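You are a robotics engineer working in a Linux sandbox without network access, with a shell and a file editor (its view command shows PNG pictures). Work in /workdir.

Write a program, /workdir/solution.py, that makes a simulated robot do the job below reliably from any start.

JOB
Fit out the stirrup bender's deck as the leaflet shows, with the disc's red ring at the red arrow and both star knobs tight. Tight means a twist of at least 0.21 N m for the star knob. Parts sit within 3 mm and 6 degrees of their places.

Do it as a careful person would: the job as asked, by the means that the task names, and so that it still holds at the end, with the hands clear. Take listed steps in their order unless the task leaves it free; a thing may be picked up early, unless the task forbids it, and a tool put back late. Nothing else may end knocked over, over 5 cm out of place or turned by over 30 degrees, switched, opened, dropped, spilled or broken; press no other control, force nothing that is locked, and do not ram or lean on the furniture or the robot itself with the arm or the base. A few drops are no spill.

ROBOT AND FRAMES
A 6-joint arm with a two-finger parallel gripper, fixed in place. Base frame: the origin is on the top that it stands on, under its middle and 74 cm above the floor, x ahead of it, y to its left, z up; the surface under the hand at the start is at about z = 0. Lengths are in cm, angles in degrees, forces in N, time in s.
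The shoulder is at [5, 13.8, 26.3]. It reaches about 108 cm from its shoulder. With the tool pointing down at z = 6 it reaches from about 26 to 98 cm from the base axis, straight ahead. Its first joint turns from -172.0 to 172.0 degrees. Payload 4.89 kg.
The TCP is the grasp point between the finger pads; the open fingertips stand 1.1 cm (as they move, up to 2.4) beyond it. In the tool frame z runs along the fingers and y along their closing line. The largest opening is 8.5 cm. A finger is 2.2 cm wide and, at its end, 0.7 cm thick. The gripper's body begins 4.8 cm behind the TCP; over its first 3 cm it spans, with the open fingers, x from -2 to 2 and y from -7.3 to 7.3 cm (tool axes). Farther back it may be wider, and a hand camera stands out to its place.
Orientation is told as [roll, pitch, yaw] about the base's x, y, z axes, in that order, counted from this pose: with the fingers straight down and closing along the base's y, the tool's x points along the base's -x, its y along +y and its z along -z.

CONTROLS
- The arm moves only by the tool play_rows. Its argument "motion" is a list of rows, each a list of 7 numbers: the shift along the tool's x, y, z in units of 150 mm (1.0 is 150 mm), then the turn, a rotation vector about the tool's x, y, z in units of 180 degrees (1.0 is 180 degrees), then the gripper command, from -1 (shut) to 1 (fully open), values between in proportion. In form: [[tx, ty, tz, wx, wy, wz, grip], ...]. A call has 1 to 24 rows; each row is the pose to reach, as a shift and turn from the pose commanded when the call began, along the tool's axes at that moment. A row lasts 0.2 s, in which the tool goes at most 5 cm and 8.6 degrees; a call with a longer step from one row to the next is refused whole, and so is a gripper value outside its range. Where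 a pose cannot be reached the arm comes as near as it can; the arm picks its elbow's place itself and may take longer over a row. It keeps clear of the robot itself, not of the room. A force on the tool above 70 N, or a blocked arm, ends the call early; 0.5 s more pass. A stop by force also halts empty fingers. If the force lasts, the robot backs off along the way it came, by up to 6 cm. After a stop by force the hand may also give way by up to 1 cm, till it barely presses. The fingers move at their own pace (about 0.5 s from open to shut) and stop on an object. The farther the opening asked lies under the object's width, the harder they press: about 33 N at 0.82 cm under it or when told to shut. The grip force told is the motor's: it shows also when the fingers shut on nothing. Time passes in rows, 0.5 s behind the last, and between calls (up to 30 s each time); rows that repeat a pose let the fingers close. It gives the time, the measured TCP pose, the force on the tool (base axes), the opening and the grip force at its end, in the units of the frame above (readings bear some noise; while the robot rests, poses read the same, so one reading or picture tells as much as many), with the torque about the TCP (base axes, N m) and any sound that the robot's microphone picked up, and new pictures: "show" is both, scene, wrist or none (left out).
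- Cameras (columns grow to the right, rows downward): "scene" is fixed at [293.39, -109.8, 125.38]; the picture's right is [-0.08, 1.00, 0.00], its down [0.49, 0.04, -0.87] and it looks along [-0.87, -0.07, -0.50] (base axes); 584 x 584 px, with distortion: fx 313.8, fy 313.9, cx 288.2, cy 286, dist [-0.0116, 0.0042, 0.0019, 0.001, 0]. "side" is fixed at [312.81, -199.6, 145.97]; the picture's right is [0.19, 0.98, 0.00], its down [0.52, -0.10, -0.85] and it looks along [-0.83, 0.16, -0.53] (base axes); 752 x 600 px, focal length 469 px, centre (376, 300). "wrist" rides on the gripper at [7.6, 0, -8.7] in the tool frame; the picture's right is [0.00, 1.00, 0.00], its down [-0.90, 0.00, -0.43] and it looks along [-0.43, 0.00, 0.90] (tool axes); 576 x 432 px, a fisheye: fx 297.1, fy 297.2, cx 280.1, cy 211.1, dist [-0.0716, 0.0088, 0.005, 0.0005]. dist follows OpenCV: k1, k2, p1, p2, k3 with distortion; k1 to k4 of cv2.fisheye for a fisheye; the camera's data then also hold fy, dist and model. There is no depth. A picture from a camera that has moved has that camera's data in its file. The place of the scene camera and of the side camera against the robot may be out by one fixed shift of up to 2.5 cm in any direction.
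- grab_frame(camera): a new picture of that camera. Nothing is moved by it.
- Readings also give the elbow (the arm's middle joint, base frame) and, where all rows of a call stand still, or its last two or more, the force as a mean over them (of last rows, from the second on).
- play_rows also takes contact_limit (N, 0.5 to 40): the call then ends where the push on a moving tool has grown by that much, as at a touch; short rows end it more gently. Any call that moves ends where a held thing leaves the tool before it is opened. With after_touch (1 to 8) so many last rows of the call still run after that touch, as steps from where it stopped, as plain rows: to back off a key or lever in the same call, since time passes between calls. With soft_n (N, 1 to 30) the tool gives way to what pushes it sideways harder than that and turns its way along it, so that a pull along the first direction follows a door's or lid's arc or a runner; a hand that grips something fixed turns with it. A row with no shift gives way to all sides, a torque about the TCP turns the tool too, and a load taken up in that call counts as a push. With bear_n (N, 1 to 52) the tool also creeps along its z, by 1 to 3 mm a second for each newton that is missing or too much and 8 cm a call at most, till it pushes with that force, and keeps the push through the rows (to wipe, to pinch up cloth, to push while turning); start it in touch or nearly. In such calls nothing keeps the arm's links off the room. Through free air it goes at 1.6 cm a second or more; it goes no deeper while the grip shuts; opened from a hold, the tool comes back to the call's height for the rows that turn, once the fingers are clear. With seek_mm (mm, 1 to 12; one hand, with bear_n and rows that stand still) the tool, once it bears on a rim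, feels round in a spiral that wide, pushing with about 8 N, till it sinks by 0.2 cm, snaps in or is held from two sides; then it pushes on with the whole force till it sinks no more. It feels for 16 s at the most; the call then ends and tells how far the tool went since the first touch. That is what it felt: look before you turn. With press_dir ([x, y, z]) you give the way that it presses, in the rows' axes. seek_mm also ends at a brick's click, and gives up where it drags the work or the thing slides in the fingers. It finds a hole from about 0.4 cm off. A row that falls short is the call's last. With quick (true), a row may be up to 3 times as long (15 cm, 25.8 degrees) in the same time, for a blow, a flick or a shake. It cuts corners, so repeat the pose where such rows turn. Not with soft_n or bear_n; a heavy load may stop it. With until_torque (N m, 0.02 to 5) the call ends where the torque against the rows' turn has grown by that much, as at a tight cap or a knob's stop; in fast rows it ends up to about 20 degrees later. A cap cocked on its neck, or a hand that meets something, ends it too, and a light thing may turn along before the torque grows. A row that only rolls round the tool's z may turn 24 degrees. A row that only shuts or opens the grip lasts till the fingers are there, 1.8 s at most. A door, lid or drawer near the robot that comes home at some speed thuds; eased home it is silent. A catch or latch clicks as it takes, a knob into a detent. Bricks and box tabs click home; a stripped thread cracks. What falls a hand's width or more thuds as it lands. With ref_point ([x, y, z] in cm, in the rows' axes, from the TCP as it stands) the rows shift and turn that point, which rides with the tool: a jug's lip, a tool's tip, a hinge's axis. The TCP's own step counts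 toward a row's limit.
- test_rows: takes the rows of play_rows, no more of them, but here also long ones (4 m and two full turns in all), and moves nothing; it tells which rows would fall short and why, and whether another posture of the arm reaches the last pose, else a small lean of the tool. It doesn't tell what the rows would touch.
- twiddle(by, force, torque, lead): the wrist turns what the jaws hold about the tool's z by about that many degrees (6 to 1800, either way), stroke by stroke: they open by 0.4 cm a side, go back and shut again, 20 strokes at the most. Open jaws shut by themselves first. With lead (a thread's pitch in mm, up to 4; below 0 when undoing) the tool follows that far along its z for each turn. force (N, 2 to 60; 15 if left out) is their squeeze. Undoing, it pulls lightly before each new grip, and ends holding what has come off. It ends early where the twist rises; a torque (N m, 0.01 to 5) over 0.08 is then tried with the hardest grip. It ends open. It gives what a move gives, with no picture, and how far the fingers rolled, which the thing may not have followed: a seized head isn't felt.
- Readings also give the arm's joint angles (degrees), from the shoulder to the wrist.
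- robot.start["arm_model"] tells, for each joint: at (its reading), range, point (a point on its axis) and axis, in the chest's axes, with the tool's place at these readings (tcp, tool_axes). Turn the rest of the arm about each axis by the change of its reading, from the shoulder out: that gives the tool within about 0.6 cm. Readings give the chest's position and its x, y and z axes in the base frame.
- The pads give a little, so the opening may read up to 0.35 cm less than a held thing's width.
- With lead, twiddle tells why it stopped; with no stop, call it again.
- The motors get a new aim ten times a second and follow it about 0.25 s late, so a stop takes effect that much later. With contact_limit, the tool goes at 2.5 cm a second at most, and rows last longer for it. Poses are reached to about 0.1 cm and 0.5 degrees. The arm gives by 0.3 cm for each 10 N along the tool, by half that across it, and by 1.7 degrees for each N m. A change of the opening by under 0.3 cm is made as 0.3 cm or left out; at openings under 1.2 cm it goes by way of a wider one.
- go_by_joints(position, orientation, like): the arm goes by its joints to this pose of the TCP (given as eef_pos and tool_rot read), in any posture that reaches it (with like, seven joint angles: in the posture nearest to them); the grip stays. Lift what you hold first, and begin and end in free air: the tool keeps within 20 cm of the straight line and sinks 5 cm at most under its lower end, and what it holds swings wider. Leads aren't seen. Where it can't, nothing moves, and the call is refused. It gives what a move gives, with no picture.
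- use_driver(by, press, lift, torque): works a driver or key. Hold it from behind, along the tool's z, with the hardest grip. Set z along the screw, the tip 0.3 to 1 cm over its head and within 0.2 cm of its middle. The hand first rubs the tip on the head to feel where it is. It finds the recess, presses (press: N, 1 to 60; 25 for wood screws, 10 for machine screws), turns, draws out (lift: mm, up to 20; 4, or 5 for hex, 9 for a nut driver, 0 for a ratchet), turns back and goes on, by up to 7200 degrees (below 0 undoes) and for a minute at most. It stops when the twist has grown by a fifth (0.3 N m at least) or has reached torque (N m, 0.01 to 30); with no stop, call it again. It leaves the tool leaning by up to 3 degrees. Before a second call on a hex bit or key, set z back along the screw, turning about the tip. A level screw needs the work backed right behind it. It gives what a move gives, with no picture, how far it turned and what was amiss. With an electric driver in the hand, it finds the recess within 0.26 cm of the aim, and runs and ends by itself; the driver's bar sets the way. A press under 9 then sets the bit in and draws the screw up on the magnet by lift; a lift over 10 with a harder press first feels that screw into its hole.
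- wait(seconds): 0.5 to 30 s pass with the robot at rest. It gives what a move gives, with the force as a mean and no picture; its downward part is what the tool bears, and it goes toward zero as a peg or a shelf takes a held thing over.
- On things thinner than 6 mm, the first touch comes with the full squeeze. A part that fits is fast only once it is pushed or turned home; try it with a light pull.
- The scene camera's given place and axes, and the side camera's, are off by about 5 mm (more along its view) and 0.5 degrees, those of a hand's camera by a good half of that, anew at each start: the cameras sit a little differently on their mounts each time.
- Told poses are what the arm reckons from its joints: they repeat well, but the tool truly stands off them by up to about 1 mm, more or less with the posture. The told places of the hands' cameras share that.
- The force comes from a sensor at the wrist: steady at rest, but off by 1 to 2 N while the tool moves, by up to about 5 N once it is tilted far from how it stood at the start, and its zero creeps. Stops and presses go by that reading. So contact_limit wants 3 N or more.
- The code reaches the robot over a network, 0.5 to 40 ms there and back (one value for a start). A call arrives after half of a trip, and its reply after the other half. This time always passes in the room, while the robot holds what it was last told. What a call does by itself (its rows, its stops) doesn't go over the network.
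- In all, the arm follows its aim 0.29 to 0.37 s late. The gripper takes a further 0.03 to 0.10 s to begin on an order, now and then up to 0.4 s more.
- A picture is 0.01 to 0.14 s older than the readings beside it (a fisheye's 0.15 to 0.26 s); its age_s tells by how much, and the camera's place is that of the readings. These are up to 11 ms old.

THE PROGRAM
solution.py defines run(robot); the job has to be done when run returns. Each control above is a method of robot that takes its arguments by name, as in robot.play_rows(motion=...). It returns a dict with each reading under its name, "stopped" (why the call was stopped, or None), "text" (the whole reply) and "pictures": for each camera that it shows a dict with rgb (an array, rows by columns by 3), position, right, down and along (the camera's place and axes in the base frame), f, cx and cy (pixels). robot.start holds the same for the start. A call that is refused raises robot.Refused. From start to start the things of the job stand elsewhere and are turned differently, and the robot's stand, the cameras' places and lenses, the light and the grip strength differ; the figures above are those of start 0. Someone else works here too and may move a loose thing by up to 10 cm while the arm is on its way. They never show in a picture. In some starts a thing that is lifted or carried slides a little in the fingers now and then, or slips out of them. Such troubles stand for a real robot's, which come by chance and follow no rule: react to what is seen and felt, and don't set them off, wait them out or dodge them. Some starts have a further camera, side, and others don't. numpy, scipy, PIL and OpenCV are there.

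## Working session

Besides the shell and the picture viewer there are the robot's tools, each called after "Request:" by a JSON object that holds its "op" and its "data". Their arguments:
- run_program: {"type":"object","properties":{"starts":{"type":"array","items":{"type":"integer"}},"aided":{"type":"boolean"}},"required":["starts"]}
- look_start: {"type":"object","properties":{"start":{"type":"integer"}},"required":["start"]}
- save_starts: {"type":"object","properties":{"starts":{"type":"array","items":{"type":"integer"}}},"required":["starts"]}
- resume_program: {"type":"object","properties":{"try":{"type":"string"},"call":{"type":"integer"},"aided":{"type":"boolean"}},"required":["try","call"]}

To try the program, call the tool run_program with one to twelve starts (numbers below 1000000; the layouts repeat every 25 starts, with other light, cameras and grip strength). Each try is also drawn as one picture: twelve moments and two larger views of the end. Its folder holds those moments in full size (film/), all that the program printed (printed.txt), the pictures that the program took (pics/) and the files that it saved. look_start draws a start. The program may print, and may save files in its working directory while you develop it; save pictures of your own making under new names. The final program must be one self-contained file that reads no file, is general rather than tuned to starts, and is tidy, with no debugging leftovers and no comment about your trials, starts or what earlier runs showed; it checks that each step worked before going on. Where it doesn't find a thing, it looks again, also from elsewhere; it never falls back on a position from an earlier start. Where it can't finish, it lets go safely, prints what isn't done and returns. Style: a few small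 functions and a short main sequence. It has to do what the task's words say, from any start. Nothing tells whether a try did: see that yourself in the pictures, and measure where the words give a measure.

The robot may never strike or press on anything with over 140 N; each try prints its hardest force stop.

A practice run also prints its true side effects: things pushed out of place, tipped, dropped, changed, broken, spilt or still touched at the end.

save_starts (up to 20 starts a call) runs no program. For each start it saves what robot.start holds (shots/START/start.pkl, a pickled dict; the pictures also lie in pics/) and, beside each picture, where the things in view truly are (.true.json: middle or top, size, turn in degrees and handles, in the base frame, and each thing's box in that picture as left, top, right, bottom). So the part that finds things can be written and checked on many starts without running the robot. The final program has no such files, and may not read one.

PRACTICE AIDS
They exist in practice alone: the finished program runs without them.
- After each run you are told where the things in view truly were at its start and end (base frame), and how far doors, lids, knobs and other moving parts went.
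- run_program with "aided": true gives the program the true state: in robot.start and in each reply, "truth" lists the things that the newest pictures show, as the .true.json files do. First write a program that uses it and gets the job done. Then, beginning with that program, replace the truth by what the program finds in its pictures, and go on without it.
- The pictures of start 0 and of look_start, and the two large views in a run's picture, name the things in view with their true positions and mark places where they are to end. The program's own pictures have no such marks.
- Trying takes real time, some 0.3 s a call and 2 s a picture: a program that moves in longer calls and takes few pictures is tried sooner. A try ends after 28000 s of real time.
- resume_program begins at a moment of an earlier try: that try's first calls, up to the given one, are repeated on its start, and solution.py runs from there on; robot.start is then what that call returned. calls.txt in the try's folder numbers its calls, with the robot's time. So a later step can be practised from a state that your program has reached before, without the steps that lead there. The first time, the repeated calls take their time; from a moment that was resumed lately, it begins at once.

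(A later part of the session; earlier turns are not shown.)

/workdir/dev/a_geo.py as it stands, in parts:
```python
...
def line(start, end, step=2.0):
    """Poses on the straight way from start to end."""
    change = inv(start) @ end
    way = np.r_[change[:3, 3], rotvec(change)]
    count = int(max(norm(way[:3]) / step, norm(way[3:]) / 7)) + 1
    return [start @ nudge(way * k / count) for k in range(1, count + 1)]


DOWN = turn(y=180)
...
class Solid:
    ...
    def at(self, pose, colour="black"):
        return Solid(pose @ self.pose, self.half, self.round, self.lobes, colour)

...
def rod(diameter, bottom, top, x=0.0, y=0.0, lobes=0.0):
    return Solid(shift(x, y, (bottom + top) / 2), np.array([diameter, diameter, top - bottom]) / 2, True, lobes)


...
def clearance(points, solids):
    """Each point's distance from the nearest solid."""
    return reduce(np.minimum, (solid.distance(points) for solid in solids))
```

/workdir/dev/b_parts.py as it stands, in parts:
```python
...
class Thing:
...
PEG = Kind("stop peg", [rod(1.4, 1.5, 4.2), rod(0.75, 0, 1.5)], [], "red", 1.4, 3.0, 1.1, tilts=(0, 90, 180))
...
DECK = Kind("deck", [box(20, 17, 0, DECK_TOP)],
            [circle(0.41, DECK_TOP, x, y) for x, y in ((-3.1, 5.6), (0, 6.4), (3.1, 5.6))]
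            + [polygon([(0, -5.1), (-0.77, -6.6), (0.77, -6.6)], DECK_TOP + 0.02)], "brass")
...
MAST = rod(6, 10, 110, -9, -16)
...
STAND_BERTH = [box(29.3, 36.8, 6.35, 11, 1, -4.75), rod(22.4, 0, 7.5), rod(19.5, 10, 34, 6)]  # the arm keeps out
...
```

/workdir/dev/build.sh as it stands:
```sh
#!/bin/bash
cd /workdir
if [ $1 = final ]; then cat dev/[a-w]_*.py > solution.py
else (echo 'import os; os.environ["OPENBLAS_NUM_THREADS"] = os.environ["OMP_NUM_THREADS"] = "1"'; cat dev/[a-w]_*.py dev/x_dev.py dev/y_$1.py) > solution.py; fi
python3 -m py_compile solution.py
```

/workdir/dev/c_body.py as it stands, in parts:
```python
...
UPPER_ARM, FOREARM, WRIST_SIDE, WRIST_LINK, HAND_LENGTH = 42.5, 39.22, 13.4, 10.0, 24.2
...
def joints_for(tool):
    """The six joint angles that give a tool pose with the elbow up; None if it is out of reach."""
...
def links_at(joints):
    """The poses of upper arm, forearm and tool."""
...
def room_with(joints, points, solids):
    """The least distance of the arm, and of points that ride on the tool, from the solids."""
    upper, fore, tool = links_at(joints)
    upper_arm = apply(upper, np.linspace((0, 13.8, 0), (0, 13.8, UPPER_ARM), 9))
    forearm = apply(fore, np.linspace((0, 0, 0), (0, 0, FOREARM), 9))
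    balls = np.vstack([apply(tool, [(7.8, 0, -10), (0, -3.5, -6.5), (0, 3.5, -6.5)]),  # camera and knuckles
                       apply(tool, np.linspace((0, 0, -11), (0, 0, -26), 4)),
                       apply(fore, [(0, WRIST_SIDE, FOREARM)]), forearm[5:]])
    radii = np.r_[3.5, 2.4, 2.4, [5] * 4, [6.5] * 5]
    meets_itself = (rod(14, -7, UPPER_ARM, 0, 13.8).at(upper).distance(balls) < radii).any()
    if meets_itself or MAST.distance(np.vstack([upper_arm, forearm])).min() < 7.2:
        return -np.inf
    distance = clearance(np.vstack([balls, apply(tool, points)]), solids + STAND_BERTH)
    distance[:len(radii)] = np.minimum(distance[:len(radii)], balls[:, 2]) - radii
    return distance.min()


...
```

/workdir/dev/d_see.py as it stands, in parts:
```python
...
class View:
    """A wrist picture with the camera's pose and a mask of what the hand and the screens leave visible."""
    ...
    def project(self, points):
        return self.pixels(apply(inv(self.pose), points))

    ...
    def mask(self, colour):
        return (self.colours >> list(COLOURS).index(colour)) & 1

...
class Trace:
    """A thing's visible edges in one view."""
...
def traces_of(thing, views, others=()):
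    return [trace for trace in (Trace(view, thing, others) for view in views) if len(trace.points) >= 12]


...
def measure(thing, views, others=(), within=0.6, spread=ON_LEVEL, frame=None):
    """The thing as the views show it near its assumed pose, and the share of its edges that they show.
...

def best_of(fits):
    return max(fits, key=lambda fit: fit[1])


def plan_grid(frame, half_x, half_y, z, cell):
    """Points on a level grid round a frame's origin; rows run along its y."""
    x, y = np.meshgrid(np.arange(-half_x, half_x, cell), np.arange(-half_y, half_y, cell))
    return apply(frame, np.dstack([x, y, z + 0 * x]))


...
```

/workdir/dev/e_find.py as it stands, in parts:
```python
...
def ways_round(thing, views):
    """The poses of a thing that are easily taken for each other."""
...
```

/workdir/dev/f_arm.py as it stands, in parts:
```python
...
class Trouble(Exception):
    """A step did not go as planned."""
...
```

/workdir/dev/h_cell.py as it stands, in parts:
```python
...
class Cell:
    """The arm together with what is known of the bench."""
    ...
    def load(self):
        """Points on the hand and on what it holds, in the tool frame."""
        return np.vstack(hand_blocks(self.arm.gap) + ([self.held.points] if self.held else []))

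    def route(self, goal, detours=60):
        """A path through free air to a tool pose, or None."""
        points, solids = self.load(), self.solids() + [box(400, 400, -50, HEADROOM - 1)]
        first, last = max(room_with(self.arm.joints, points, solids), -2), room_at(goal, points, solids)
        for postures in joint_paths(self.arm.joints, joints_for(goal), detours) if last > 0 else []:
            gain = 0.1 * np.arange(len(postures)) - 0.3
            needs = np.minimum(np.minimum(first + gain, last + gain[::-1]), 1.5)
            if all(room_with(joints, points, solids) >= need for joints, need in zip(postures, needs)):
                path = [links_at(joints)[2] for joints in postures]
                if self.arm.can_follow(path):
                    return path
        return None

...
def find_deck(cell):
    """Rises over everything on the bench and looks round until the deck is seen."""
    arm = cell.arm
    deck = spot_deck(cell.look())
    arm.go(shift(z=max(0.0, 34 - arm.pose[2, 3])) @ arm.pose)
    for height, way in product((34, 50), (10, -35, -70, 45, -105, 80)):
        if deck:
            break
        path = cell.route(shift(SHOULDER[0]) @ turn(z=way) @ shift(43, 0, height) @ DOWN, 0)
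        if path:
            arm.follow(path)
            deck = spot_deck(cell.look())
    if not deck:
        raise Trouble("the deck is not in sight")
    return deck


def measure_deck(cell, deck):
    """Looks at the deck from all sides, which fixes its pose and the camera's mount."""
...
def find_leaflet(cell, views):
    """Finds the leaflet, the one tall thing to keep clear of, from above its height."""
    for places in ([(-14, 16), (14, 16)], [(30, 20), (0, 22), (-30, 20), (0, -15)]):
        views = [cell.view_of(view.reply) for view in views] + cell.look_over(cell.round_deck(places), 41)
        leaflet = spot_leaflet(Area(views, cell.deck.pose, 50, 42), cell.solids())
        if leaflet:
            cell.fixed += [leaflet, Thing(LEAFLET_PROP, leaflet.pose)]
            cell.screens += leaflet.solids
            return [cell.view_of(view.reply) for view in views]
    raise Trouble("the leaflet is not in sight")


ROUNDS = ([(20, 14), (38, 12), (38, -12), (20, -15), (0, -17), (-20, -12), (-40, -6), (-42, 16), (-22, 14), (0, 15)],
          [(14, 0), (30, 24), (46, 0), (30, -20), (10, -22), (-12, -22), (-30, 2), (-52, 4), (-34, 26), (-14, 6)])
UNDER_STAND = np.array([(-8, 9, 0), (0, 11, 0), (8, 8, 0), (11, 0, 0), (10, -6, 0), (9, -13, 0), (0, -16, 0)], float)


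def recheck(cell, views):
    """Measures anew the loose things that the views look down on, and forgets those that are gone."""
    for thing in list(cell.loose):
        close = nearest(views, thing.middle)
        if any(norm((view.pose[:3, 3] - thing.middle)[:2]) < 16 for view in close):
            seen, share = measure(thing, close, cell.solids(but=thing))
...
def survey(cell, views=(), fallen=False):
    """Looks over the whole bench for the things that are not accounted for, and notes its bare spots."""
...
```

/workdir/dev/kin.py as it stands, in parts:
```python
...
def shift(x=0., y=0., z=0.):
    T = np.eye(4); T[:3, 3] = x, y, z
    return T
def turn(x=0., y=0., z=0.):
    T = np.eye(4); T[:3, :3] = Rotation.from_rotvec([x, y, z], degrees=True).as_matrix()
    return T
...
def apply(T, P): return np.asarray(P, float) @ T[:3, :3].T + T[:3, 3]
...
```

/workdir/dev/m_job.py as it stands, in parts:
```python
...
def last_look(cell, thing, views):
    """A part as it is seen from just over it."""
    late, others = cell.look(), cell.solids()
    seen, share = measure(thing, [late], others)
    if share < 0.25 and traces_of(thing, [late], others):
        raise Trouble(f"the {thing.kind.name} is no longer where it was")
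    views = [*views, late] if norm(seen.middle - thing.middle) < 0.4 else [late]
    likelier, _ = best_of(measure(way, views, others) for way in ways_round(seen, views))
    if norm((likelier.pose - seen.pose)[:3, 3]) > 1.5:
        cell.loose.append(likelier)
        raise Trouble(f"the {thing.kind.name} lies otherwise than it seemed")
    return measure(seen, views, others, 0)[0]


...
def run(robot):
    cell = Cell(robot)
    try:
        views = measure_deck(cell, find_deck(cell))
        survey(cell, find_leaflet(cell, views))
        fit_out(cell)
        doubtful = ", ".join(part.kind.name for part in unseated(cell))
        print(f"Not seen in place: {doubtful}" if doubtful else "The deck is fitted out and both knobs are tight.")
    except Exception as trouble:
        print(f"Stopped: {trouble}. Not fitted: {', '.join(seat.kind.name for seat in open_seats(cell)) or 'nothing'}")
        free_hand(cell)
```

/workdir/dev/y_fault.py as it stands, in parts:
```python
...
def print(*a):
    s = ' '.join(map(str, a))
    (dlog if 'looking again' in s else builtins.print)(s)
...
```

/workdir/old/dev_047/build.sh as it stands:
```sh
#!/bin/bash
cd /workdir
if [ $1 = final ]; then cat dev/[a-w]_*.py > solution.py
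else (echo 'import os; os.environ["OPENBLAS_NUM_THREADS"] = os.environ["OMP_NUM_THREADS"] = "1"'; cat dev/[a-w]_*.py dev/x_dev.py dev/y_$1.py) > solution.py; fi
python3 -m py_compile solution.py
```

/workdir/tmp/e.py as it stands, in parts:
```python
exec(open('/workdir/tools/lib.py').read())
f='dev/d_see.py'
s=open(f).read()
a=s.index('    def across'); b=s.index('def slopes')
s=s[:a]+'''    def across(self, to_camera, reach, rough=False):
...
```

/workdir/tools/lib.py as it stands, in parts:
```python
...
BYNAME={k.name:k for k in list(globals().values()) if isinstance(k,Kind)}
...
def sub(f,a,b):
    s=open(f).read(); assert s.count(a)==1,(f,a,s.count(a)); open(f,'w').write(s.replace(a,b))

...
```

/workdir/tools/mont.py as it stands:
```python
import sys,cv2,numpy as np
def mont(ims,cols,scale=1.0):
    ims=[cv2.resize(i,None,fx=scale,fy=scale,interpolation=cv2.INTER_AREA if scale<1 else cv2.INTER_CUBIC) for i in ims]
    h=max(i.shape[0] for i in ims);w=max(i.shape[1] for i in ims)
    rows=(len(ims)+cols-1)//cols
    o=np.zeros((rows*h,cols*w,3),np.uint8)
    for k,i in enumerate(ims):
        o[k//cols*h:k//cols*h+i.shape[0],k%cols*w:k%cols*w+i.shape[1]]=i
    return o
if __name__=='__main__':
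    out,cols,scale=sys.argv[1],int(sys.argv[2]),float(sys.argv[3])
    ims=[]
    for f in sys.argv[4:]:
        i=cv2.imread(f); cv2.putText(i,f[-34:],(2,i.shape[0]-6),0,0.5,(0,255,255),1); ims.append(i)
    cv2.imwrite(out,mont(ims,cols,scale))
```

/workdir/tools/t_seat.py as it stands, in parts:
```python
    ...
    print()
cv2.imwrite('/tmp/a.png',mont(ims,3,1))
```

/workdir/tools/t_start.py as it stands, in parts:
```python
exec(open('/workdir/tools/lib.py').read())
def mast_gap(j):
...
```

```bash
cd /workdir && python3 - <<'E'
exec(open('/workdir/tools/lib.py').read())
sub('dev/c_body.py','''    meets_itself = (rod(14, -7, UPPER_ARM, 0, 13.8).at(upper).distance(balls) < radii).any()
    if meets_itself or MAST.distance(np.vstack([upper_arm, forearm])).min() < 7.2:
        return -np.inf
    distance = clearance(np.vstack([balls, apply(tool, points)]), solids + STAND_BERTH)
    distance[:len(radii)] = np.minimum(distance[:len(radii)], balls[:, 2]) - radii
    return distance.min()
''','''    if (rod(14, -7, UPPER_ARM, 0, 13.8).at(upper).distance(balls) < radii).any():
        return -np.inf
    distance = clearance(np.vstack([balls, apply(tool, points)]), solids + STAND_BERTH)
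    distance[:len(radii)] = np.minimum(distance[:len(radii)], balls[:, 2]) - radii
    off_mast = MAST.distance(np.vstack([upper_arm, forearm])).min() - 7.2
    return distance.min() if off_mast > 0 else min(distance.min(), off_mast / 3)
''')
sub('dev/h_cell.py','''        """A path through free air to a tool pose, or None."""''','''        """A path through free air to a tool pose, or None. From a cramped posture it has to gain room as it goes."""''')
E
cat > tools/t_start2.py <<'E'
import os; os.environ["OPENBLAS_NUM_THREADS"]="1"
exec(open('/workdir/tools/lib.py').read())
from multiprocessing import Pool
decks={}
for f in sorted(glob.glob('runs/0[1-4]*/log.pkl')):
    n=int(f.split('start')[1].split('/')[0])%25
    if n not in decks:
        d=pickle.load(open(f,'rb')).get('deck')
        if d is not None: decks[n]=d
S=[(int(f.split('/')[1]),pickle.load(open(f,'rb'))['eef_pos']) for f in glob.glob('shots/*/start.pkl')]
O=np.array([apply(inv(decks[n%25]),p) for n,p in S if n%25 in decks]); print(len(decks),'start in deck frame',np.percentile(O,[0,2,50,98,100],axis=0).T.round())
class FakeArm:
    gap=8.5
    def __init__(s,j): s.joints=j
    pose=aim=property(lambda s:links_at(s.joints)[2])
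    def can_follow(s,p): return True
    def follow(s,p):
        j=joints_for(p[-1]); s.joints=s.joints if j is None else j
    play=follow
    def go(s,g): s.follow([g])
def one(k):
    global spot_deck,calibrate
    r=np.random.default_rng(k); n=list(decks)[k%len(decks)]; D=decks[n]
    while True:
        p=apply(D,(r.uniform(-40,40),r.uniform(-50,20),r.uniform(23,37))); j=joints_for(shift(*p)@DOWN)
        if j is not None and norm(p[:2])>42:
            u,f,_=links_at(j)
            if MAST.distance(np.vstack([apply(u,np.linspace((0,13.8,0),(0,13.8,UPPER_ARM),9)),apply(f,np.linspace((0,0,0),(0,0,FOREARM),9))])).min()>3.5: break
    class R: start=dict(tool_rot=[0,0,0],eef_pos=p)
    c=Cell(R); c.arm=FakeArm(j); c.look=lambda:c.arm.pose; cnt=[]
    spot_deck=lambda v:Thing(DECK,D) if norm((v-D)[:2,3])<(25,60)[k%2] else None
    calibrate=lambda d,v:(cnt.append(len(v)) or d,1,np.eye(4))
    try: measure_deck(c,find_deck(c))
    except Trouble as e: return n,p.round(),j.round(),str(e)
    return n,p.round(),j.round(),cnt[0]
with Pool(os.cpu_count()) as P: res=P.map(one,range(600))
print(Counter(r[3] for r in res))
for r in [r for r in res if isinstance(r[3],str)][:6]: print(r)
E
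time python3 tools/t_start2.py
```

```text
25 start in deck frame [[-33. -30.  -1.  23.  32.]
 [-49. -46.  -1.  28.  31.]
 [ 24.  26.  30.  36.  37.]]
Counter({8: 600})
real	0m36.346s
user	1m10.449s
sys	0m0.096s
```

```bash
cd /workdir && python3 - <<'E'
exec(open('/workdir/tools/lib.py').read())
sub('dev/h_cell.py','''    arm.go(shift(z=max(0.0, 34 - arm.pose[2, 3])) @ arm.pose)
''','''    arm.play(line(arm.aim, shift(z=max(0.0, 34 - arm.pose[2, 3])) @ arm.pose, 2))
''')
sub('dev/m_job.py','''        views = measure_deck(cell, find_deck(cell))
        survey(cell, find_leaflet(cell, views))
''','''        survey(cell, get_bearings(cell))
''')
sub('dev/h_cell.py','''    raise Trouble("the leaflet is not in sight")

''','''    raise Trouble("the leaflet is not in sight")


def get_bearings(cell, retries=2):
    """Finds deck and leaflet and returns the views taken. If that fails it starts over from where the arm then is."""
    try:
        return find_leaflet(cell, measure_deck(cell, find_deck(cell)))
    except Trouble:
        if not retries:
            raise
        return get_bearings(cell, retries - 1)

''')
sub('tools/t_start2.py','r.uniform(-50,20)','r.uniform(-52,34)')
sub('tools/t_start2.py','            if MAST.distance(','            if (9 if k%3 and r.random()<.995 else 99)>MAST.distance(')
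sub('tools/t_start2.py','range(600)','range(1500)')
E
python3 tools/t_start2.py; ls runs/049_start363/pics/*_wrist.png | xargs -n1 basename | cut -d_ -f1 | sort -n | awk '$1>380 && $1<720' | tr '\n' ' '
```

```text
25 start in deck frame [[-33. -30.  -1.  23.  32.]
 [-49. -46.  -1.  28.  31.]
 [ 24.  26.  30.  36.  37.]]
Counter({8: 1499, 7: 1})
381 384 391 396 401 408 417 420 423 426 429 433 436 439 442 447 453 456 459 462 465 468 472 477 483 486 489 492 495 498 501 506 513 516 519 522 525 528 531 536 542 545 548 551 554 557 561 566 574 577 580 583 586 589 592 606 609 612 615 618 623 631 634 644 647 650 653 656 659 664 672 676 686 689 692 695 698 701 706 713 717 
```

```bash
cd /workdir && python3 - <<'E'
exec(open('/workdir/tools/lib.py').read())
ims=[]
for n in (442,447,472,477,501,506,536,566,592,623):
    i=cv2.imread(f'runs/049_start363/pics/{n}_wrist.png')[20:340,130:450].copy()
    cv2.putText(i,f"{n}",(4,310),0,.8,(0,255,255),2); ims.append(i)
cv2.imwrite('/tmp/a.png',mont(ims,5,0.9))
E
```

```text
(no output)
```

View /tmp/a.png

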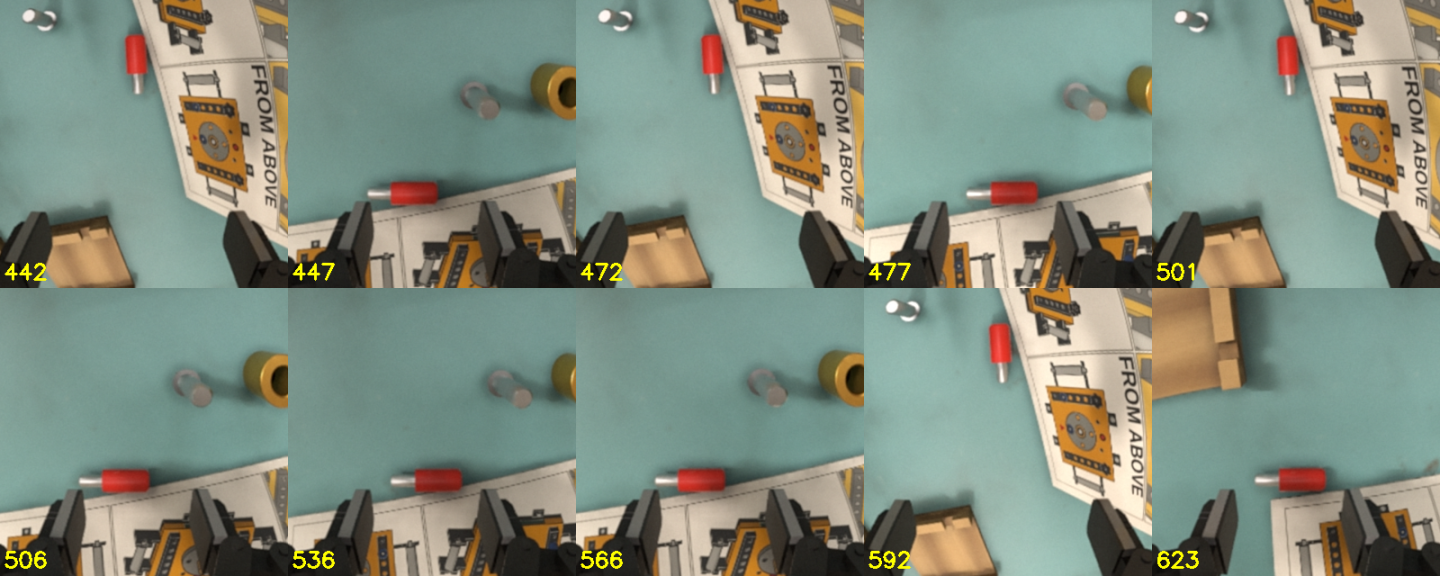

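```bash
cd /workdir && python3 - <<'E'
exec(open('/workdir/tools/lib.py').read())
d=pickle.load(open('runs/046_start338/log.pkl','rb'))
others=[s for n,p in d['events'][0]['fixed'] if 'leaflet' in n for s in Thing(BYNAME[n],p).solids]
for n in (442,447,472,477,501,506,536,566):
    j=json.load(open(f'runs/049_start363/pics/{n}_wrist.json')); j['rgb']=cv2.imread(f'runs/049_start363/pics/{n}_wrist.png')[...,::-1]
    j.setdefault('f',j.get('fx'))
    v=View(dict(pictures=dict(wrist=j),finger_gap=8.5 if n in (442,472,501) else 5.3),np.eye(4),others[:1])
    m=cv2.erode(v.mask('red'),np.ones((7,7))); m[:,:200]=m[:,330:]=m[240:]=0; px=np.argwhere(m).mean(0)[::-1]
    g=plan_grid(shift(*v.pose[:2,3]),25,25,.7,.1).reshape(-1,3); p=g[norm(v.project(g)-px,axis=1).argmin()]
    C=[Thing(PEG,turn(z=a)@turn(y=90)) for a in range(0,360,20)]
    t,_=best_of(measure(Thing(PEG,shift(*(p-c.middle))@c.pose),[v]) for c in C)
    print(n,[(w.pose[:2,2].round(1).tolist(),'with %.2f without %.2f'%(measure(w,[v],others)[1],measure(w,[v])[1]),len(Trace(v,w,others).points),len(Trace(v,w,()).points)) for w in ways_round(t,[v])])
E
```

```text
442 [([-0.9, -0.5], 'with 0.71 without 0.71', 16, 16), ([0.9, 0.5], 'with 0.54 without 0.54', 62, 62)]
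447 [([0.5, -0.9], 'with 0.74 without 0.74', 25, 25), ([-0.5, 0.9], 'with 0.66 without 0.66', 44, 44)]
472 [([0.5, -0.8], 'with 0.80 without 0.80', 26, 26), ([-0.5, 0.8], 'with 0.68 without 0.68', 58, 58)]
477 [([0.5, -0.8], 'with 0.87 without 0.87', 20, 20), ([-0.5, 0.8], 'with 0.72 without 0.72', 54, 54)]
501 [([0.5, -0.8], 'with 0.81 without 0.81', 26, 26), ([-0.5, 0.8], 'with 0.74 without 0.74', 58, 58)]
506 [([0.5, -0.9], 'with 0.70 without 0.70', 23, 23), ([-0.5, 0.9], 'with 0.63 without 0.63', 44, 44)]
536 [([0.5, -0.8], 'with 0.84 without 0.84', 19, 19), ([-0.5, 0.8], 'with 0.69 without 0.69', 52, 52)]
566 [([0.5, -0.8], 'with 0.57 without 0.57', 27, 27), ([-0.5, 0.8], 'with 0.63 without 0.63', 41, 41)]
```

```bash
cd /workdir && python3 - <<'E'
exec(open('/workdir/tools/lib.py').read())
sub('dev/d_see.py','''def best_of(fits):''','''def weigh(thing, views, others):
    """The thing as measured, and the evidence for it: edges that the views show, less those that they lack."""
    seen, share = measure(thing, views, others)
    return seen, (share - 0.25) * sum(len(trace.points) for trace in traces_of(seen, views, others))


def best_of(fits):''')
sub('dev/m_job.py','best_of(measure(way, views, others) for way in ways_round(seen, views))','best_of(weigh(way, views, others) for way in ways_round(seen, views))')
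E
dev/build.sh final && awk 'length>120' solution.py; cp solution.py old/solution_050.py; cp -r dev old/dev_050
```

```text
(no output)
```

Request:
{"op": "run_program", "data": {"starts": [362,372,387,397,400,401,402,403,404,405,406,407]}}

```text
start 362: the program ran to its end; ended at 1277 s after 597 calls; force stops 0; side effects: none; picture: runs/051_start362/film.png
truly, at the start (base frame, cm): bending disc middle [15.0, -29.7, 2.5], turned -16.0 degrees; centre sleeve middle [40.1, -42.4, 1.3], turned 155.0 degrees; angle stop peg middle [42.8, -58.8, 2.2], turned -144.0 degrees; small pin bar middle [42.5, -18.6, 0.8], turned -114.0 degrees; collar pin middle [18.3, -70.1, 2.4], turned -12.0 degrees; pin roller middle [48.0, -60.4, 1.3], turned 38.0 degrees; feed roller middle [40.3, -82.3, 1.8], turned -13.0 degrees; small pin bar middle [27.3, -6.7, 0.8], turned -48.0 degrees; pin roller middle [27.6, -68.1, 1.3], turned -156.0 degrees; feed roller middle [45.1, -83.4, 1.8], turned -13.0 degrees; star knob middle [13.2, -86.5, 1.1], turned 136.0 degrees; star knob middle [26.0, -96.3, 1.1], turned -3.0 degrees
truly, at the end (base frame, cm): bending disc middle [27.5, -54.0, 5.9], turned -90.0 degrees; centre sleeve middle [27.5, -54.0, 6.1], turned 140.0 degrees; angle stop peg middle [33.9, -54.0, 3.7], turned -85.0 degrees; small pin bar middle [27.6, -61.6, 3.8], turned -90.0 degrees; collar pin middle [24.2, -46.4, 5.9], turned -11.0 degrees; pin roller middle [24.2, -46.4, 6.1], turned 9.0 degrees; feed roller middle [27.5, -67.7, 3.6], turned 90.0 degrees; small pin bar middle [27.5, -46.4, 3.8], turned -90.0 degrees; collar pin middle [24.2, -54.0, 5.9], turned -40.0 degrees; pin roller middle [24.3, -54.0, 6.1], turned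 -139.0 degrees; feed roller middle [27.6, -40.2, 3.6], turned 90.0 degrees; star knob middle [33.7, -46.4, 5.7], turned 129.0 degrees; star knob middle [33.7, -61.6, 5.7], turned 126.0 degrees; pin holder middle [30.5, -81.0, 0.8], turned -90.0 degrees; roller rest middle [42.7, -82.8, 1.0], turned -103.0 degrees
star knob: the star knob is no longer where it was; looking again
The deck is fitted out and both knobs are tight.

start 372: the program ran to its end; ended at 1743 s after 900 calls; force stops 0; side effects: none; picture: runs/051_start372/film.png
truly, at the start (base frame, cm): thrust washer middle [38.1, -17.5, 1.4], turned -101.0 degrees; bending disc middle [23.3, -19.9, 2.5], turned -90.0 degrees; centre sleeve middle [41.6, -27.3, 1.3], turned -154.0 degrees; small pin bar middle [19.4, -8.9, 0.8], turned -117.0 degrees; collar pin middle [41.1, -46.6, 0.7], turned 92.0 degrees; pin roller middle [34.9, -92.9, 1.3], turned -162.0 degrees; feed roller middle [41.2, -67.9, 1.8], turned 5.0 degrees; small pin bar middle [35.8, -0.4, 0.8], turned 9.0 degrees; pin roller middle [18.0, -62.6, 1.3], turned 125.0 degrees; feed roller middle [46.2, -67.5, 1.8], turned 5.0 degrees; star knob middle [15.3, -79.0, 1.1], turned 163.0 degrees; star knob middle [25.4, -81.2, 1.1], turned -4.0 degrees
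truly, at the end (base frame, cm): bending disc middle [27.6, -44.0, 5.9], turned -90.0 degrees; centre sleeve middle [27.6, -44.0, 6.1], turned -169.0 degrees; angle stop peg middle [33.9, -44.0, 3.7], turned 41.0 degrees; small pin bar middle [27.5, -36.4, 3.8], turned -90.0 degrees; collar pin middle [24.2, -36.4, 5.9], turned 52.0 degrees; pin roller middle [24.3, -44.0, 6.1], turned -88.0 degrees; feed roller middle [27.5, -57.7, 3.6], turned 90.0 degrees; small pin bar middle [27.5, -51.6, 3.8], turned 90.0 degrees; collar pin middle [24.3, -44.0, 5.9], turned 30.0 degrees; pin roller middle [24.3, -36.4, 6.1], turned 126.0 degrees; feed roller middle [27.6, -30.3, 3.6], turned 90.0 degrees; star knob middle [33.7, -51.6, 5.7], turned 163.0 degrees; star knob middle [33.7, -36.4, 5.7], turned -17.0 degrees; pin holder middle [30.5, -71.0, 0.8], turned -90.0 degrees; roller rest middle [43.6, -67.7, 1.0], turned -85.0 degrees; washer rest middle [38.1, -17.5, 0.6], turned -101.0 degrees
star knob: stopped in row 3: the held thing left the tool; the commanded pose is now the measured one; looking again
stop peg: stopped in row 4: the held thing left the tool; the commanded pose is now the measured one; looking again
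stop peg: stopped in row 16: the held thing left the tool; the commanded pose is now the measured one; looking again
collar pin: the collar pin is no longer where it was; looking again
The deck is fitted out and both knobs are tight.

start 387: the program ran to its end; ended at 1198 s after 603 calls; force stops 0; side effects: none; picture: runs/051_start387/film.png
truly, at the start (base frame, cm): thrust washer middle [36.3, -30.2, 1.4], turned -109.0 degrees; bending disc middle [14.9, -29.7, 2.5], turned -16.0 degrees; centre sleeve middle [40.1, -42.4, 1.3], turned 155.0 degrees; angle stop peg middle [42.8, -58.8, 2.2], turned -144.0 degrees; small pin bar middle [42.5, -18.6, 0.8], turned -114.0 degrees; collar pin middle [18.3, -70.1, 2.4], turned -12.0 degrees; pin roller middle [47.9, -60.4, 1.3], turned 38.0 degrees; feed roller middle [40.2, -82.3, 1.8], turned -13.0 degrees; small pin bar middle [27.3, -6.7, 0.8], turned -48.0 degrees; collar pin middle [23.6, -76.0, 2.4], turned -130.0 degrees; pin roller middle [27.6, -68.2, 1.3], turned -156.0 degrees; feed roller middle [45.1, -83.4, 1.8], turned -13.0 degrees; star knob middle [13.1, -86.5, 1.1], turned 136.0 degrees; star knob middle [25.9, -96.3, 1.1], turned -3.0 degrees; pin holder middle [30.5, -81.0, 0.8], turned -90.0 degrees; washer rest middle [36.3, -30.2, 0.6], turned -109.0 degrees
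truly, at the end (base frame, cm): bending disc middle [27.5, -54.0, 5.9], turned -91.0 degrees; centre sleeve middle [27.5, -54.0, 6.1], turned 144.0 degrees; angle stop peg middle [33.9, -54.0, 3.7], turned -85.0 degrees; small pin bar middle [27.6, -61.6, 3.8], turned -90.0 degrees; collar pin middle [24.2, -46.4, 5.9], turned -12.0 degrees; pin roller middle [24.2, -46.5, 6.1], turned 9.0 degrees; feed roller middle [27.5, -67.7, 3.6], turned 90.0 degrees; small pin bar middle [27.5, -46.4, 3.8], turned -90.0 degrees; collar pin middle [24.2, -54.0, 5.9], turned -39.0 degrees; pin roller middle [24.2, -54.0, 6.1], turned -150.0 degrees; feed roller middle [27.4, -40.3, 3.6], turned 90.0 degrees; star knob middle [33.7, -61.6, 5.7], turned 134.0 degrees; star knob middle [33.7, -46.4, 5.7], turned 6.0 degrees; pin holder middle [30.5, -81.0, 0.8], turned -90.0 degrees; roller rest middle [42.7, -82.8, 1.0], turned -103.0 degrees
pin roller: stopped in row 6: the held thing left the tool; the commanded pose is now the measured one; looking again
The deck is fitted out and both knobs are tight.

start 397: the program ran to its end; ended at 1536 s after 759 calls; force stops 0; side effects: none; picture: runs/051_start397/film.png
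truly, at the start (base frame, cm): thrust washer middle [38.1, -17.5, 1.4], turned -101.0 degrees; bending disc middle [23.3, -19.9, 2.5], turned -90.0 degrees; centre sleeve middle [41.6, -27.3, 1.3], turned -154.0 degrees; small pin bar middle [19.4, -8.9, 0.8], turned -117.0 degrees; collar pin middle [41.1, -46.6, 0.7], turned 92.0 degrees; pin roller middle [34.9, -92.9, 1.3], turned -162.0 degrees; feed roller middle [41.2, -67.9, 1.8], turned 5.0 degrees; small pin bar middle [35.8, -0.4, 0.8], turned 9.0 degrees; collar pin middle [33.1, -60.6, 2.4], turned -48.0 degrees; pin roller middle [18.0, -62.6, 1.3], turned 125.0 degrees; feed roller middle [46.2, -67.5, 1.8], turned 5.0 degrees; star knob middle [15.3, -79.0, 1.1], turned 163.0 degrees; star knob middle [25.4, -81.2, 1.1], turned -4.0 degrees
truly, at the end (base frame, cm): thrust washer middle [27.5, -44.0, 3.2], turned -161.0 degrees; bending disc middle [27.5, -44.0, 5.9], turned -90.0 degrees; centre sleeve middle [27.6, -44.0, 6.1], turned -168.0 degrees; angle stop peg middle [33.9, -44.0, 3.7], turned -156.0 degrees; small pin bar middle [27.5, -51.6, 3.8], turned -90.0 degrees; collar pin middle [24.2, -36.4, 5.9], turned 67.0 degrees; pin roller middle [24.2, -44.0, 6.1], turned -87.0 degrees; feed roller middle [27.5, -57.7, 3.6], turned 90.0 degrees; small pin bar middle [27.6, -36.4, 3.8], turned 90.0 degrees; collar pin middle [24.2, -44.0, 5.9], turned 14.0 degrees; pin roller middle [24.2, -36.4, 6.1], turned 125.0 degrees; feed roller middle [27.6, -30.3, 3.6], turned 90.0 degrees; star knob middle [33.7, -51.6, 5.7], turned 155.0 degrees; star knob middle [33.7, -36.4, 5.7], turned -14.0 degrees; pin holder middle [30.5, -71.0, 0.8], turned -90.0 degrees; roller rest middle [43.6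, -67.7, 1.0], turned -85.0 degrees
pin bar: the fingers missed the pin bar; looking again
collar pin: the collar pin is no longer where it was; looking again
The deck is fitted out and both knobs are tight.

start 400: the program ran to its end; ended at 1025 s after 446 calls; force stops 0; side effects: none; picture: runs/051_start400/film.png
truly, at the start (base frame, cm): thrust washer middle [31.8, 31.3, 1.4], turned -29.0 degrees; bending disc middle [31.4, 8.9, 2.5], turned 99.0 degrees; centre sleeve middle [57.7, 38.4, 1.3], turned 150.0 degrees; angle stop peg middle [64.9, 12.8, 2.2], turned -82.0 degrees; small pin bar middle [18.0, 22.6, 0.8], turned 3.0 degrees; feed roller middle [73.1, 33.7, 1.8], turned 67.0 degrees; small pin bar middle [6.4, 46.0, 0.8], turned 4.0 degrees; collar pin middle [52.3, 7.7, 2.4], turned 62.0 degrees; pin roller middle [78.5, 19.4, 1.3], turned 13.0 degrees; feed roller middle [75.0, 38.3, 1.8], turned 67.0 degrees; star knob middle [86.7, 32.8, 1.1], turned -52.0 degrees
truly, at the end (base frame, cm): bending disc middle [49.0, 22.5, 5.9], turned 0.0 degrees; centre sleeve middle [49.0, 22.6, 6.1], turned 138.0 degrees; angle stop peg middle [49.0, 28.9, 3.7], turned -6.0 degrees; small pin bar middle [56.6, 22.5, 3.8], turned 0.0 degrees; collar pin middle [49.0, 19.2, 5.9], turned -45.0 degrees; pin roller middle [49.0, 19.2, 6.1], turned -68.0 degrees; feed roller middle [62.7, 22.5, 3.6], turned -180.0 degrees; small pin bar middle [41.4, 22.5, 3.8], turned 0.0 degrees; collar pin middle [41.4, 19.2, 5.9], turned 76.0 degrees; pin roller middle [41.4, 19.2, 6.1], turned 13.0 degrees; feed roller middle [35.3, 22.6, 3.6], turned 180.0 degrees; star knob middle [41.4, 28.7, 5.7], turned -55.0 degrees; star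 knob middle [56.6, 28.7, 5.7], turned -27.0 degrees; pin holder middle [76.0, 25.5, 0.8], turned 0.0 degrees; roller rest middle [74.0, 36.0, 1.0], turned -23.0 degrees; washer rest middle [31.9, 31.3, 0.6], turned -29.0 degrees
The deck is fitted out and both knobs are tight.

start 401: the program ran to its end; ended at 1073 s after 475 calls; force stops 0; side effects: none; picture: runs/051_start401/film.png
truly, at the start (base frame, cm): thrust washer middle [21.6, 31.4, 1.4], turned 20.0 degrees; bending disc middle [32.1, 43.7, 2.5], turned 167.0 degrees; centre sleeve middle [50.5, 41.5, 1.3], turned -45.0 degrees; angle stop peg middle [87.1, 38.4, 2.2], turned -62.0 degrees; small pin bar middle [14.0, 26.1, 0.8], turned 5.0 degrees; collar pin middle [45.7, 37.4, 2.4], turned -61.0 degrees; pin roller middle [51.7, 47.6, 1.3], turned 137.0 degrees; feed roller middle [73.9, 39.5, 1.8], turned 122.0 degrees; small pin bar middle [3.1, 36.9, 0.8], turned -17.0 degrees; collar pin middle [49.0, 11.8, 2.4], turned -105.0 degrees; pin roller middle [86.1, 18.6, 1.3], turned -145.0 degrees; feed roller middle [71.2, 43.7, 1.8], turned 122.0 degrees; star knob middle [83.8, 29.2, 1.1], turned -9.0 degrees; bending deck leaflet middle [43.5, 62.0, 13.3], turned 0.0 degrees; washer rest middle [21.6, 31.4, 0.6], turned 20.0 degrees
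truly, at the end (base frame, cm): bending disc middle [44.0, 27.5, 5.9], turned 0.0 degrees; centre sleeve middle [44.1, 27.5, 6.1], turned -60.0 degrees; angle stop peg middle [44.0, 33.9, 3.7], turned -2.0 degrees; small pin bar middle [51.6, 27.5, 3.8], turned 0.0 degrees; collar pin middle [44.0, 24.2, 5.9], turned -61.0 degrees; pin roller middle [36.4, 24.2, 6.1], turned 151.0 degrees; feed roller middle [30.3, 27.5, 3.6], turned -180.0 degrees; small pin bar middle [36.4, 27.5, 3.8], turned 0.0 degrees; collar pin middle [36.4, 24.2, 5.9], turned -91.0 degrees; pin roller middle [44.0, 24.2, 6.1], turned -69.0 degrees; feed roller middle [57.7, 27.5, 3.6], turned -180.0 degrees; star knob middle [51.6, 33.7, 5.7], turned -15.0 degrees; star knob middle [36.4, 33.7, 5.7], turned -4.0 degrees; pin holder middle [71.0, 30.5, 0.8], turned 0.0 degrees; roller rest middle [72.6, 41.6, 1.0], turned 32.0 degrees; washer rest middle [21.6, 31.4, 0.6], turned 20.0 degrees
bending disc: the bending disc is no longer where it was; looking again
The deck is fitted out and both knobs are tight.

start 402: the program ran to its end; ended at 1381 s after 686 calls; force stops 0; side effects: none; picture: runs/051_start402/film.png
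truly, at the start (base frame, cm): thrust washer middle [28.2, 35.3, 1.4], turned -17.0 degrees; bending disc middle [35.3, 16.2, 2.5], turned 135.0 degrees; centre sleeve middle [46.6, 45.3, 1.3], turned 153.0 degrees; angle stop peg middle [70.2, 48.4, 2.2], turned -73.0 degrees; small pin bar middle [14.2, 28.4, 0.8], turned -33.0 degrees; collar pin middle [65.4, 44.4, 2.4], turned -54.0 degrees; pin roller middle [53.2, 42.6, 1.3], turned -106.0 degrees; feed roller middle [79.5, 37.4, 1.8], turned 73.0 degrees; small pin bar middle [21.0, 46.7, 0.8], turned 120.0 degrees; collar pin middle [93.7, 20.4, 2.4], turned 39.0 degrees; pin roller middle [69.8, 28.2, 1.3], turned 25.0 degrees; feed roller middle [81.0, 42.1, 1.8], turned 73.0 degrees; star knob middle [98.5, 27.3, 1.1], turned 129.0 degrees
truly, at the end (base frame, cm): bending disc middle [54.0, 27.5, 5.9], turned 0.0 degrees; centre sleeve middle [54.0, 27.5, 6.1], turned 136.0 degrees; angle stop peg middle [54.0, 33.9, 3.7], turned -27.0 degrees; small pin bar middle [61.6, 27.5, 3.8], turned 0.0 degrees; collar pin middle [54.0, 24.2, 5.9], turned 7.0 degrees; pin roller middle [46.4, 24.2, 6.1], turned -92.0 degrees; feed roller middle [67.7, 27.5, 3.6], turned -180.0 degrees; small pin bar middle [46.4, 27.5, 3.8], turned 180.0 degrees; collar pin middle [46.4, 24.2, 5.9], turned 50.0 degrees; pin roller middle [54.0, 24.2, 6.1], turned 135.0 degrees; feed roller middle [40.3, 27.5, 3.6], turned 180.0 degrees; star knob middle [61.6, 33.7, 5.7], turned -50.0 degrees; star knob middle [46.4, 33.7, 5.7], turned 137.0 degrees; pin holder middle [81.0, 30.5, 0.8], turned 0.0 degrees; roller rest middle [80.2, 39.7, 1.0], turned -17.0 degrees; washer rest middle [28.2, 35.3, 0.6], turned -17.0 degrees
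bending disc: the bending disc is no longer where it was; looking again
star knob: stopped in row 6: the held thing left the tool; the commanded pose is now the measured one; looking again
collar pin: stopped in row 5: the held thing left the tool; the commanded pose is now the measured one; looking again
The deck is fitted out and both knobs are tight.

start 403: the program ran to its end; ended at 1203 s after 575 calls; force stops 1, the hardest at 85 N; side effects: none; picture: runs/051_start403/film.png
truly, at the start (base frame, cm): thrust washer middle [41.3, -3.7, 1.4], turned -75.0 degrees; bending disc middle [38.6, -18.9, 2.5], turned -110.0 degrees; centre sleeve middle [38.1, 22.1, 1.3], turned -167.0 degrees; angle stop peg middle [64.3, -41.4, 2.2], turned -83.0 degrees; small pin bar middle [56.3, 9.0, 0.8], turned -140.0 degrees; collar pin middle [94.3, -19.6, 2.4], turned -45.0 degrees; pin roller middle [98.7, -30.3, 1.3], turned -81.0 degrees; feed roller middle [82.3, -30.1, 1.8], turned 43.0 degrees; small pin bar middle [31.0, 4.4, 0.8], turned -45.0 degrees; collar pin middle [74.6, -10.6, 2.4], turned 70.0 degrees; pin roller middle [69.5, -33.1, 1.3], turned -157.0 degrees; feed roller middle [85.9, -26.7, 1.8], turned 43.0 degrees; star knob middle [71.0, -39.0, 1.1], turned -42.0 degrees; star knob middle [77.5, -50.4, 1.1], turned 62.0 degrees; washer rest middle [41.3, -3.7, 0.6], turned -75.0 degrees
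truly, at the end (base frame, cm): bending disc middle [57.7, -18.8, 5.9], turned -45.0 degrees; centre sleeve middle [57.7, -18.8, 6.1], turned 148.0 degrees; angle stop peg middle [62.2, -14.2, 3.7], turned -6.0 degrees; small pin bar middle [63.0, -24.1, 3.8], turned -45.0 degrees; collar pin middle [55.3, -21.1, 5.9], turned 14.0 degrees; pin roller middle [55.3, -21.1, 6.1], turned -101.0 degrees; feed roller middle [67.3, -28.4, 3.6], turned 135.0 degrees; small pin bar middle [52.3, -13.4, 3.8], turned -45.0 degrees; collar pin middle [50.0, -15.7, 5.9], turned 55.0 degrees; pin roller middle [49.9, -15.7, 6.1], turned -172.0 degrees; feed roller middle [47.9, -9.1, 3.6], turned 135.0 degrees; star knob middle [67.4, -19.7, 5.7], turned -54.0 degrees; star knob middle [56.6, -9.0, 5.7], turned 56.0 degrees; pin holder middle [78.8, -35.7, 0.8], turned -45.0 degrees; roller rest middle [84.1, -28.4, 1.0], turned -47.0 degrees; washer rest middle [41.3, -3.7, 0.6], turned -75.0 degrees
star knob: stopped in row 4: the held thing left the tool; the commanded pose is now the measured one; looking again
pin roller: stopped in row 3: the force on the tool passed its limit at 85 N (the readings are from after the stop); the commanded pose is now the measured one; looking again
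The deck is fitted out and both knobs are tight.

start 404: the program ran to its end; ended at 1202 s after 561 calls; force stops 0; side effects: none; picture: runs/051_start404/film.png
truly, at the start (base frame, cm): thrust washer middle [19.4, 36.1, 1.4], turned 39.0 degrees; bending disc middle [20.1, 13.6, 2.5], turned -48.0 degrees; centre sleeve middle [33.0, 38.4, 1.3], turned -136.0 degrees; angle stop peg middle [55.0, 39.9, 2.2], turned 32.0 degrees; small pin bar middle [9.1, 31.4, 0.8], turned -7.0 degrees; collar pin middle [49.4, 10.0, 2.4], turned 18.0 degrees; pin roller middle [52.5, 22.1, 1.3], turned 124.0 degrees; feed roller middle [67.9, 35.9, 1.8], turned 89.0 degrees; small pin bar middle [-4.4, 39.4, 0.8], turned 17.0 degrees; collar pin middle [76.1, 28.8, 2.4], turned -2.0 degrees; pin roller middle [53.8, -0.1, 1.3], turned -175.0 degrees; feed roller middle [68.0, 40.9, 1.8], turned 89.0 degrees; star knob middle [69.6, 8.9, 1.1], turned 174.0 degrees; star knob middle [78.9, 40.0, 1.1], turned -117.0 degrees; bending deck leaflet middle [36.3, 55.2, 13.3], turned -2.0 degrees; washer rest middle [19.4, 36.1, 0.6], turned 39.0 degrees
truly, at the end (base frame, cm): bending disc middle [39.0, 22.5, 5.9], turned 0.0 degrees; centre sleeve middle [39.0, 22.5, 6.1], turned -164.0 degrees; angle stop peg middle [39.0, 28.9, 3.7], turned 79.0 degrees; small pin bar middle [46.6, 22.5, 3.8], turned 0.0 degrees; collar pin middle [39.0, 19.2, 5.9], turned 107.0 degrees; pin roller middle [39.0, 19.2, 6.1], turned 103.0 degrees; feed roller middle [52.7, 22.5, 3.6], turned 180.0 degrees; small pin bar middle [31.5, 22.5, 3.8], turned 0.0 degrees; collar pin middle [31.4, 19.2, 5.9], turned -3.0 degrees; pin roller middle [31.4, 19.2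, 6.1], turned -116.0 degrees; feed roller middle [25.3, 22.6, 3.6], turned 180.0 degrees; star knob middle [31.4, 28.7, 5.7], turned -166.0 degrees; star knob middle [46.6, 28.7, 5.7], turned -136.0 degrees; pin holder middle [66.0, 25.5, 0.8], turned 0.0 degrees; roller rest middle [68.0, 38.4, 1.0], turned -1.0 degrees; washer rest middle [19.4, 36.1, 0.6], turned 39.0 degrees
pin bar: the pin bar is no longer where it was; looking again
The deck is fitted out and both knobs are tight.

start 405: the program ran to its end; ended at 1203 s after 587 calls; force stops 1, the hardest at 70 N; side effects: none; picture: runs/051_start405/film.png
truly, at the start (base frame, cm): thrust washer middle [25.8, 22.5, 1.4], turned -29.0 degrees; bending disc middle [23.5, 9.0, 2.5], turned 46.0 degrees; centre sleeve middle [19.3, 24.6, 1.3], turned 4.0 degrees; angle stop peg middle [36.8, 6.4, 2.2], turned 34.0 degrees; small pin bar middle [10.1, 35.5, 0.8], turned -99.0 degrees; collar pin middle [62.4, 7.9, 2.4], turned -29.0 degrees; pin roller middle [81.6, -3.4, 1.3], turned 29.0 degrees; feed roller middle [76.4, 29.5, 1.8], turned 81.0 degrees; small pin bar middle [5.9, 15.4, 0.8], turned -73.0 degrees; pin roller middle [65.6, 13.0, 1.3], turned 41.0 degrees; feed roller middle [77.2, 34.5, 1.8], turned 81.0 degrees; star knob middle [71.8, -1.0, 1.1], turned -23.0 degrees; star knob middle [81.1, 13.2, 1.1], turned 101.0 degrees
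truly, at the end (base frame, cm): bending disc middle [49.0, 17.5, 5.9], turned 0.0 degrees; centre sleeve middle [49.0, 17.5, 6.1], turned -26.0 degrees; angle stop peg middle [49.0, 23.9, 3.7], turned 124.0 degrees; small pin bar middle [56.6, 17.5, 3.8], turned 0.0 degrees; collar pin middle [41.4, 14.2, 5.9], turned -30.0 degrees; pin roller middle [41.4, 14.2, 6.1], turned 44.0 degrees; feed roller middle [62.7, 17.5, 3.6], turned 180.0 degrees; small pin bar middle [41.4, 17.5, 3.8], turned 0.0 degrees; collar pin middle [49.0, 14.2, 5.9], turned -47.0 degrees; pin roller middle [49.0, 14.2, 6.1], turned 117.0 degrees; feed roller middle [35.3, 17.5, 3.6], turned 180.0 degrees; star knob middle [56.6, 23.7, 5.7], turned -14.0 degrees; star knob middle [41.4, 23.7, 5.7], turned -37.0 degrees; pin holder middle [76.0, 20.5, 0.8], turned 0.0 degrees; roller rest middle [76.8, 31.9, 1.0], turned -9.0 degrees; washer rest middle [25.8, 22.5, 0.6], turned -29.0 degrees
bending disc: the bending disc is no longer where it was; looking again
feed roller: stopped in row 7: the held thing left the tool; the commanded pose is now the measured one; looking again
The deck is fitted out and both knobs are tight.

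start 406: the program ran to its end; ended at 1238 s after 582 calls; force stops 0; side effects: none; picture: runs/051_start406/film.png
truly, at the start (base frame, cm): thrust washer middle [21.6, 28.3, 1.4], turned -29.0 degrees; bending disc middle [22.7, 17.4, 2.5], turned 166.0 degrees; centre sleeve middle [27.6, 38.8, 1.3], turned -58.0 degrees; angle stop peg middle [53.2, 11.3, 2.2], turned -83.0 degrees; small pin bar middle [-4.4, 44.1, 0.8], turned -106.0 degrees; collar pin middle [33.8, 15.6, 2.4], turned -142.0 degrees; pin roller middle [51.8, 47.4, 1.3], turned 27.0 degrees; feed roller middle [69.2, 41.7, 1.8], turned 82.0 degrees; small pin bar middle [14.2, 50.7, 0.8], turned 72.0 degrees; feed roller middle [69.9, 46.7, 1.8], turned 82.0 degrees; star knob middle [87.0, 27.2, 1.1], turned -59.0 degrees; bending deck leaflet middle [44.2, 62.3, 13.3], turned 0.0 degrees; washer rest middle [21.6, 28.3, 0.6], turned -29.0 degrees
truly, at the end (base frame, cm): bending disc middle [44.0, 27.5, 5.9], turned 0.0 degrees; centre sleeve middle [44.1, 27.5, 6.1], turned -89.0 degrees; angle stop peg middle [44.1, 33.9, 3.7], turned -11.0 degrees; small pin bar middle [36.4, 27.5, 3.8], turned -180.0 degrees; collar pin middle [36.4, 24.2, 5.9], turned -128.0 degrees; pin roller middle [44.0, 24.2, 6.1], turned 72.0 degrees; feed roller middle [30.3, 27.6, 3.6], turned -180.0 degrees; small pin bar middle [51.6, 27.5, 3.8], turned 180.0 degrees; collar pin middle [44.0, 24.2, 5.9], turned -56.0 degrees; pin roller middle [36.4, 24.1, 6.1], turned 147.0 degrees; feed roller middle [57.8, 27.4, 3.6], turned 180.0 degrees; star knob middle [36.4, 33.7, 5.7], turned -94.0 degrees; star knob middle [51.6, 33.7, 5.7], turned 29.0 degrees; pin holder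 middle [71.0, 30.5, 0.8], turned 0.0 degrees; washer rest middle [21.7, 28.3, 0.6], turned -29.0 degrees; roller rest middle [69.5, 44.2, 1.0], turned -8.0 degrees
thrust washer: stopped in row 6: the held thing left the tool; the commanded pose is now the measured one; looking again
star knob: the star knob does not stand square on its stud; looking again
centre sleeve: the centre sleeve is no longer where it was; looking again
The deck is fitted out and both knobs are tight.

start 407: the program ran to its end; ended at 1029 s after 468 calls; force stops 0; side effects: none; picture: runs/051_start407/film.png
truly, at the start (base frame, cm): thrust washer middle [29.7, 20.9, 1.4], turned 12.0 degrees; bending disc middle [27.4, 10.0, 2.5], turned 83.0 degrees; centre sleeve middle [49.4, 34.0, 1.3], turned 115.0 degrees; angle stop peg middle [60.9, -6.5, 2.2], turned -62.0 degrees; small pin bar middle [17.8, 38.0, 0.8], turned -124.0 degrees; collar pin middle [39.2, 33.4, 2.4], turned 167.0 degrees; pin roller middle [70.1, 11.6, 1.3], turned -107.0 degrees; feed roller middle [76.3, 28.4, 1.8], turned 95.0 degrees; small pin bar middle [3.2, 37.5, 0.8], turned 153.0 degrees; feed roller middle [75.8, 33.3, 1.8], turned 95.0 degrees; star knob middle [69.0, 3.4, 1.1], turned -24.0 degrees
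truly, at the end (base frame, cm): bending disc middle [49.0, 17.5, 5.9], turned 0.0 degrees; centre sleeve middle [49.0, 17.5, 6.1], turned 97.0 degrees; angle stop peg middle [49.0, 23.9, 3.7], turned 26.0 degrees; small pin bar middle [56.6, 17.5, 3.8], turned 0.0 degrees; collar pin middle [41.4, 14.2, 5.9], turned 140.0 degrees; pin roller middle [49.0, 14.1, 6.1], turned -32.0 degrees; feed roller middle [62.7, 17.5, 3.6], turned 180.0 degrees; small pin bar middle [41.4, 17.5, 3.8], turned -180.0 degrees; collar pin middle [49.0, 14.1, 5.9], turned 83.0 degrees; pin roller middle [41.4, 14.2, 6.1], turned -24.0 degrees; feed roller middle [35.3, 17.5, 3.6], turned 180.0 degrees; star knob middle [56.6, 23.7, 5.7], turned -24.0 degrees; star knob middle [41.4, 23.7, 5.7], turned 101.0 degrees; pin holder middle [76.0, 20.5, 0.8], turned 0.0 degrees; washer rest middle [29.7, 20.9, 0.6], turned 12.0 degrees; roller rest middle [76.0, 30.8, 1.0], turned 5.0 degrees
feed roller: stopped in row 14: the held thing left the tool; the commanded pose is now the measured one; looking again
The deck is fitted out and both knobs are tight.
```

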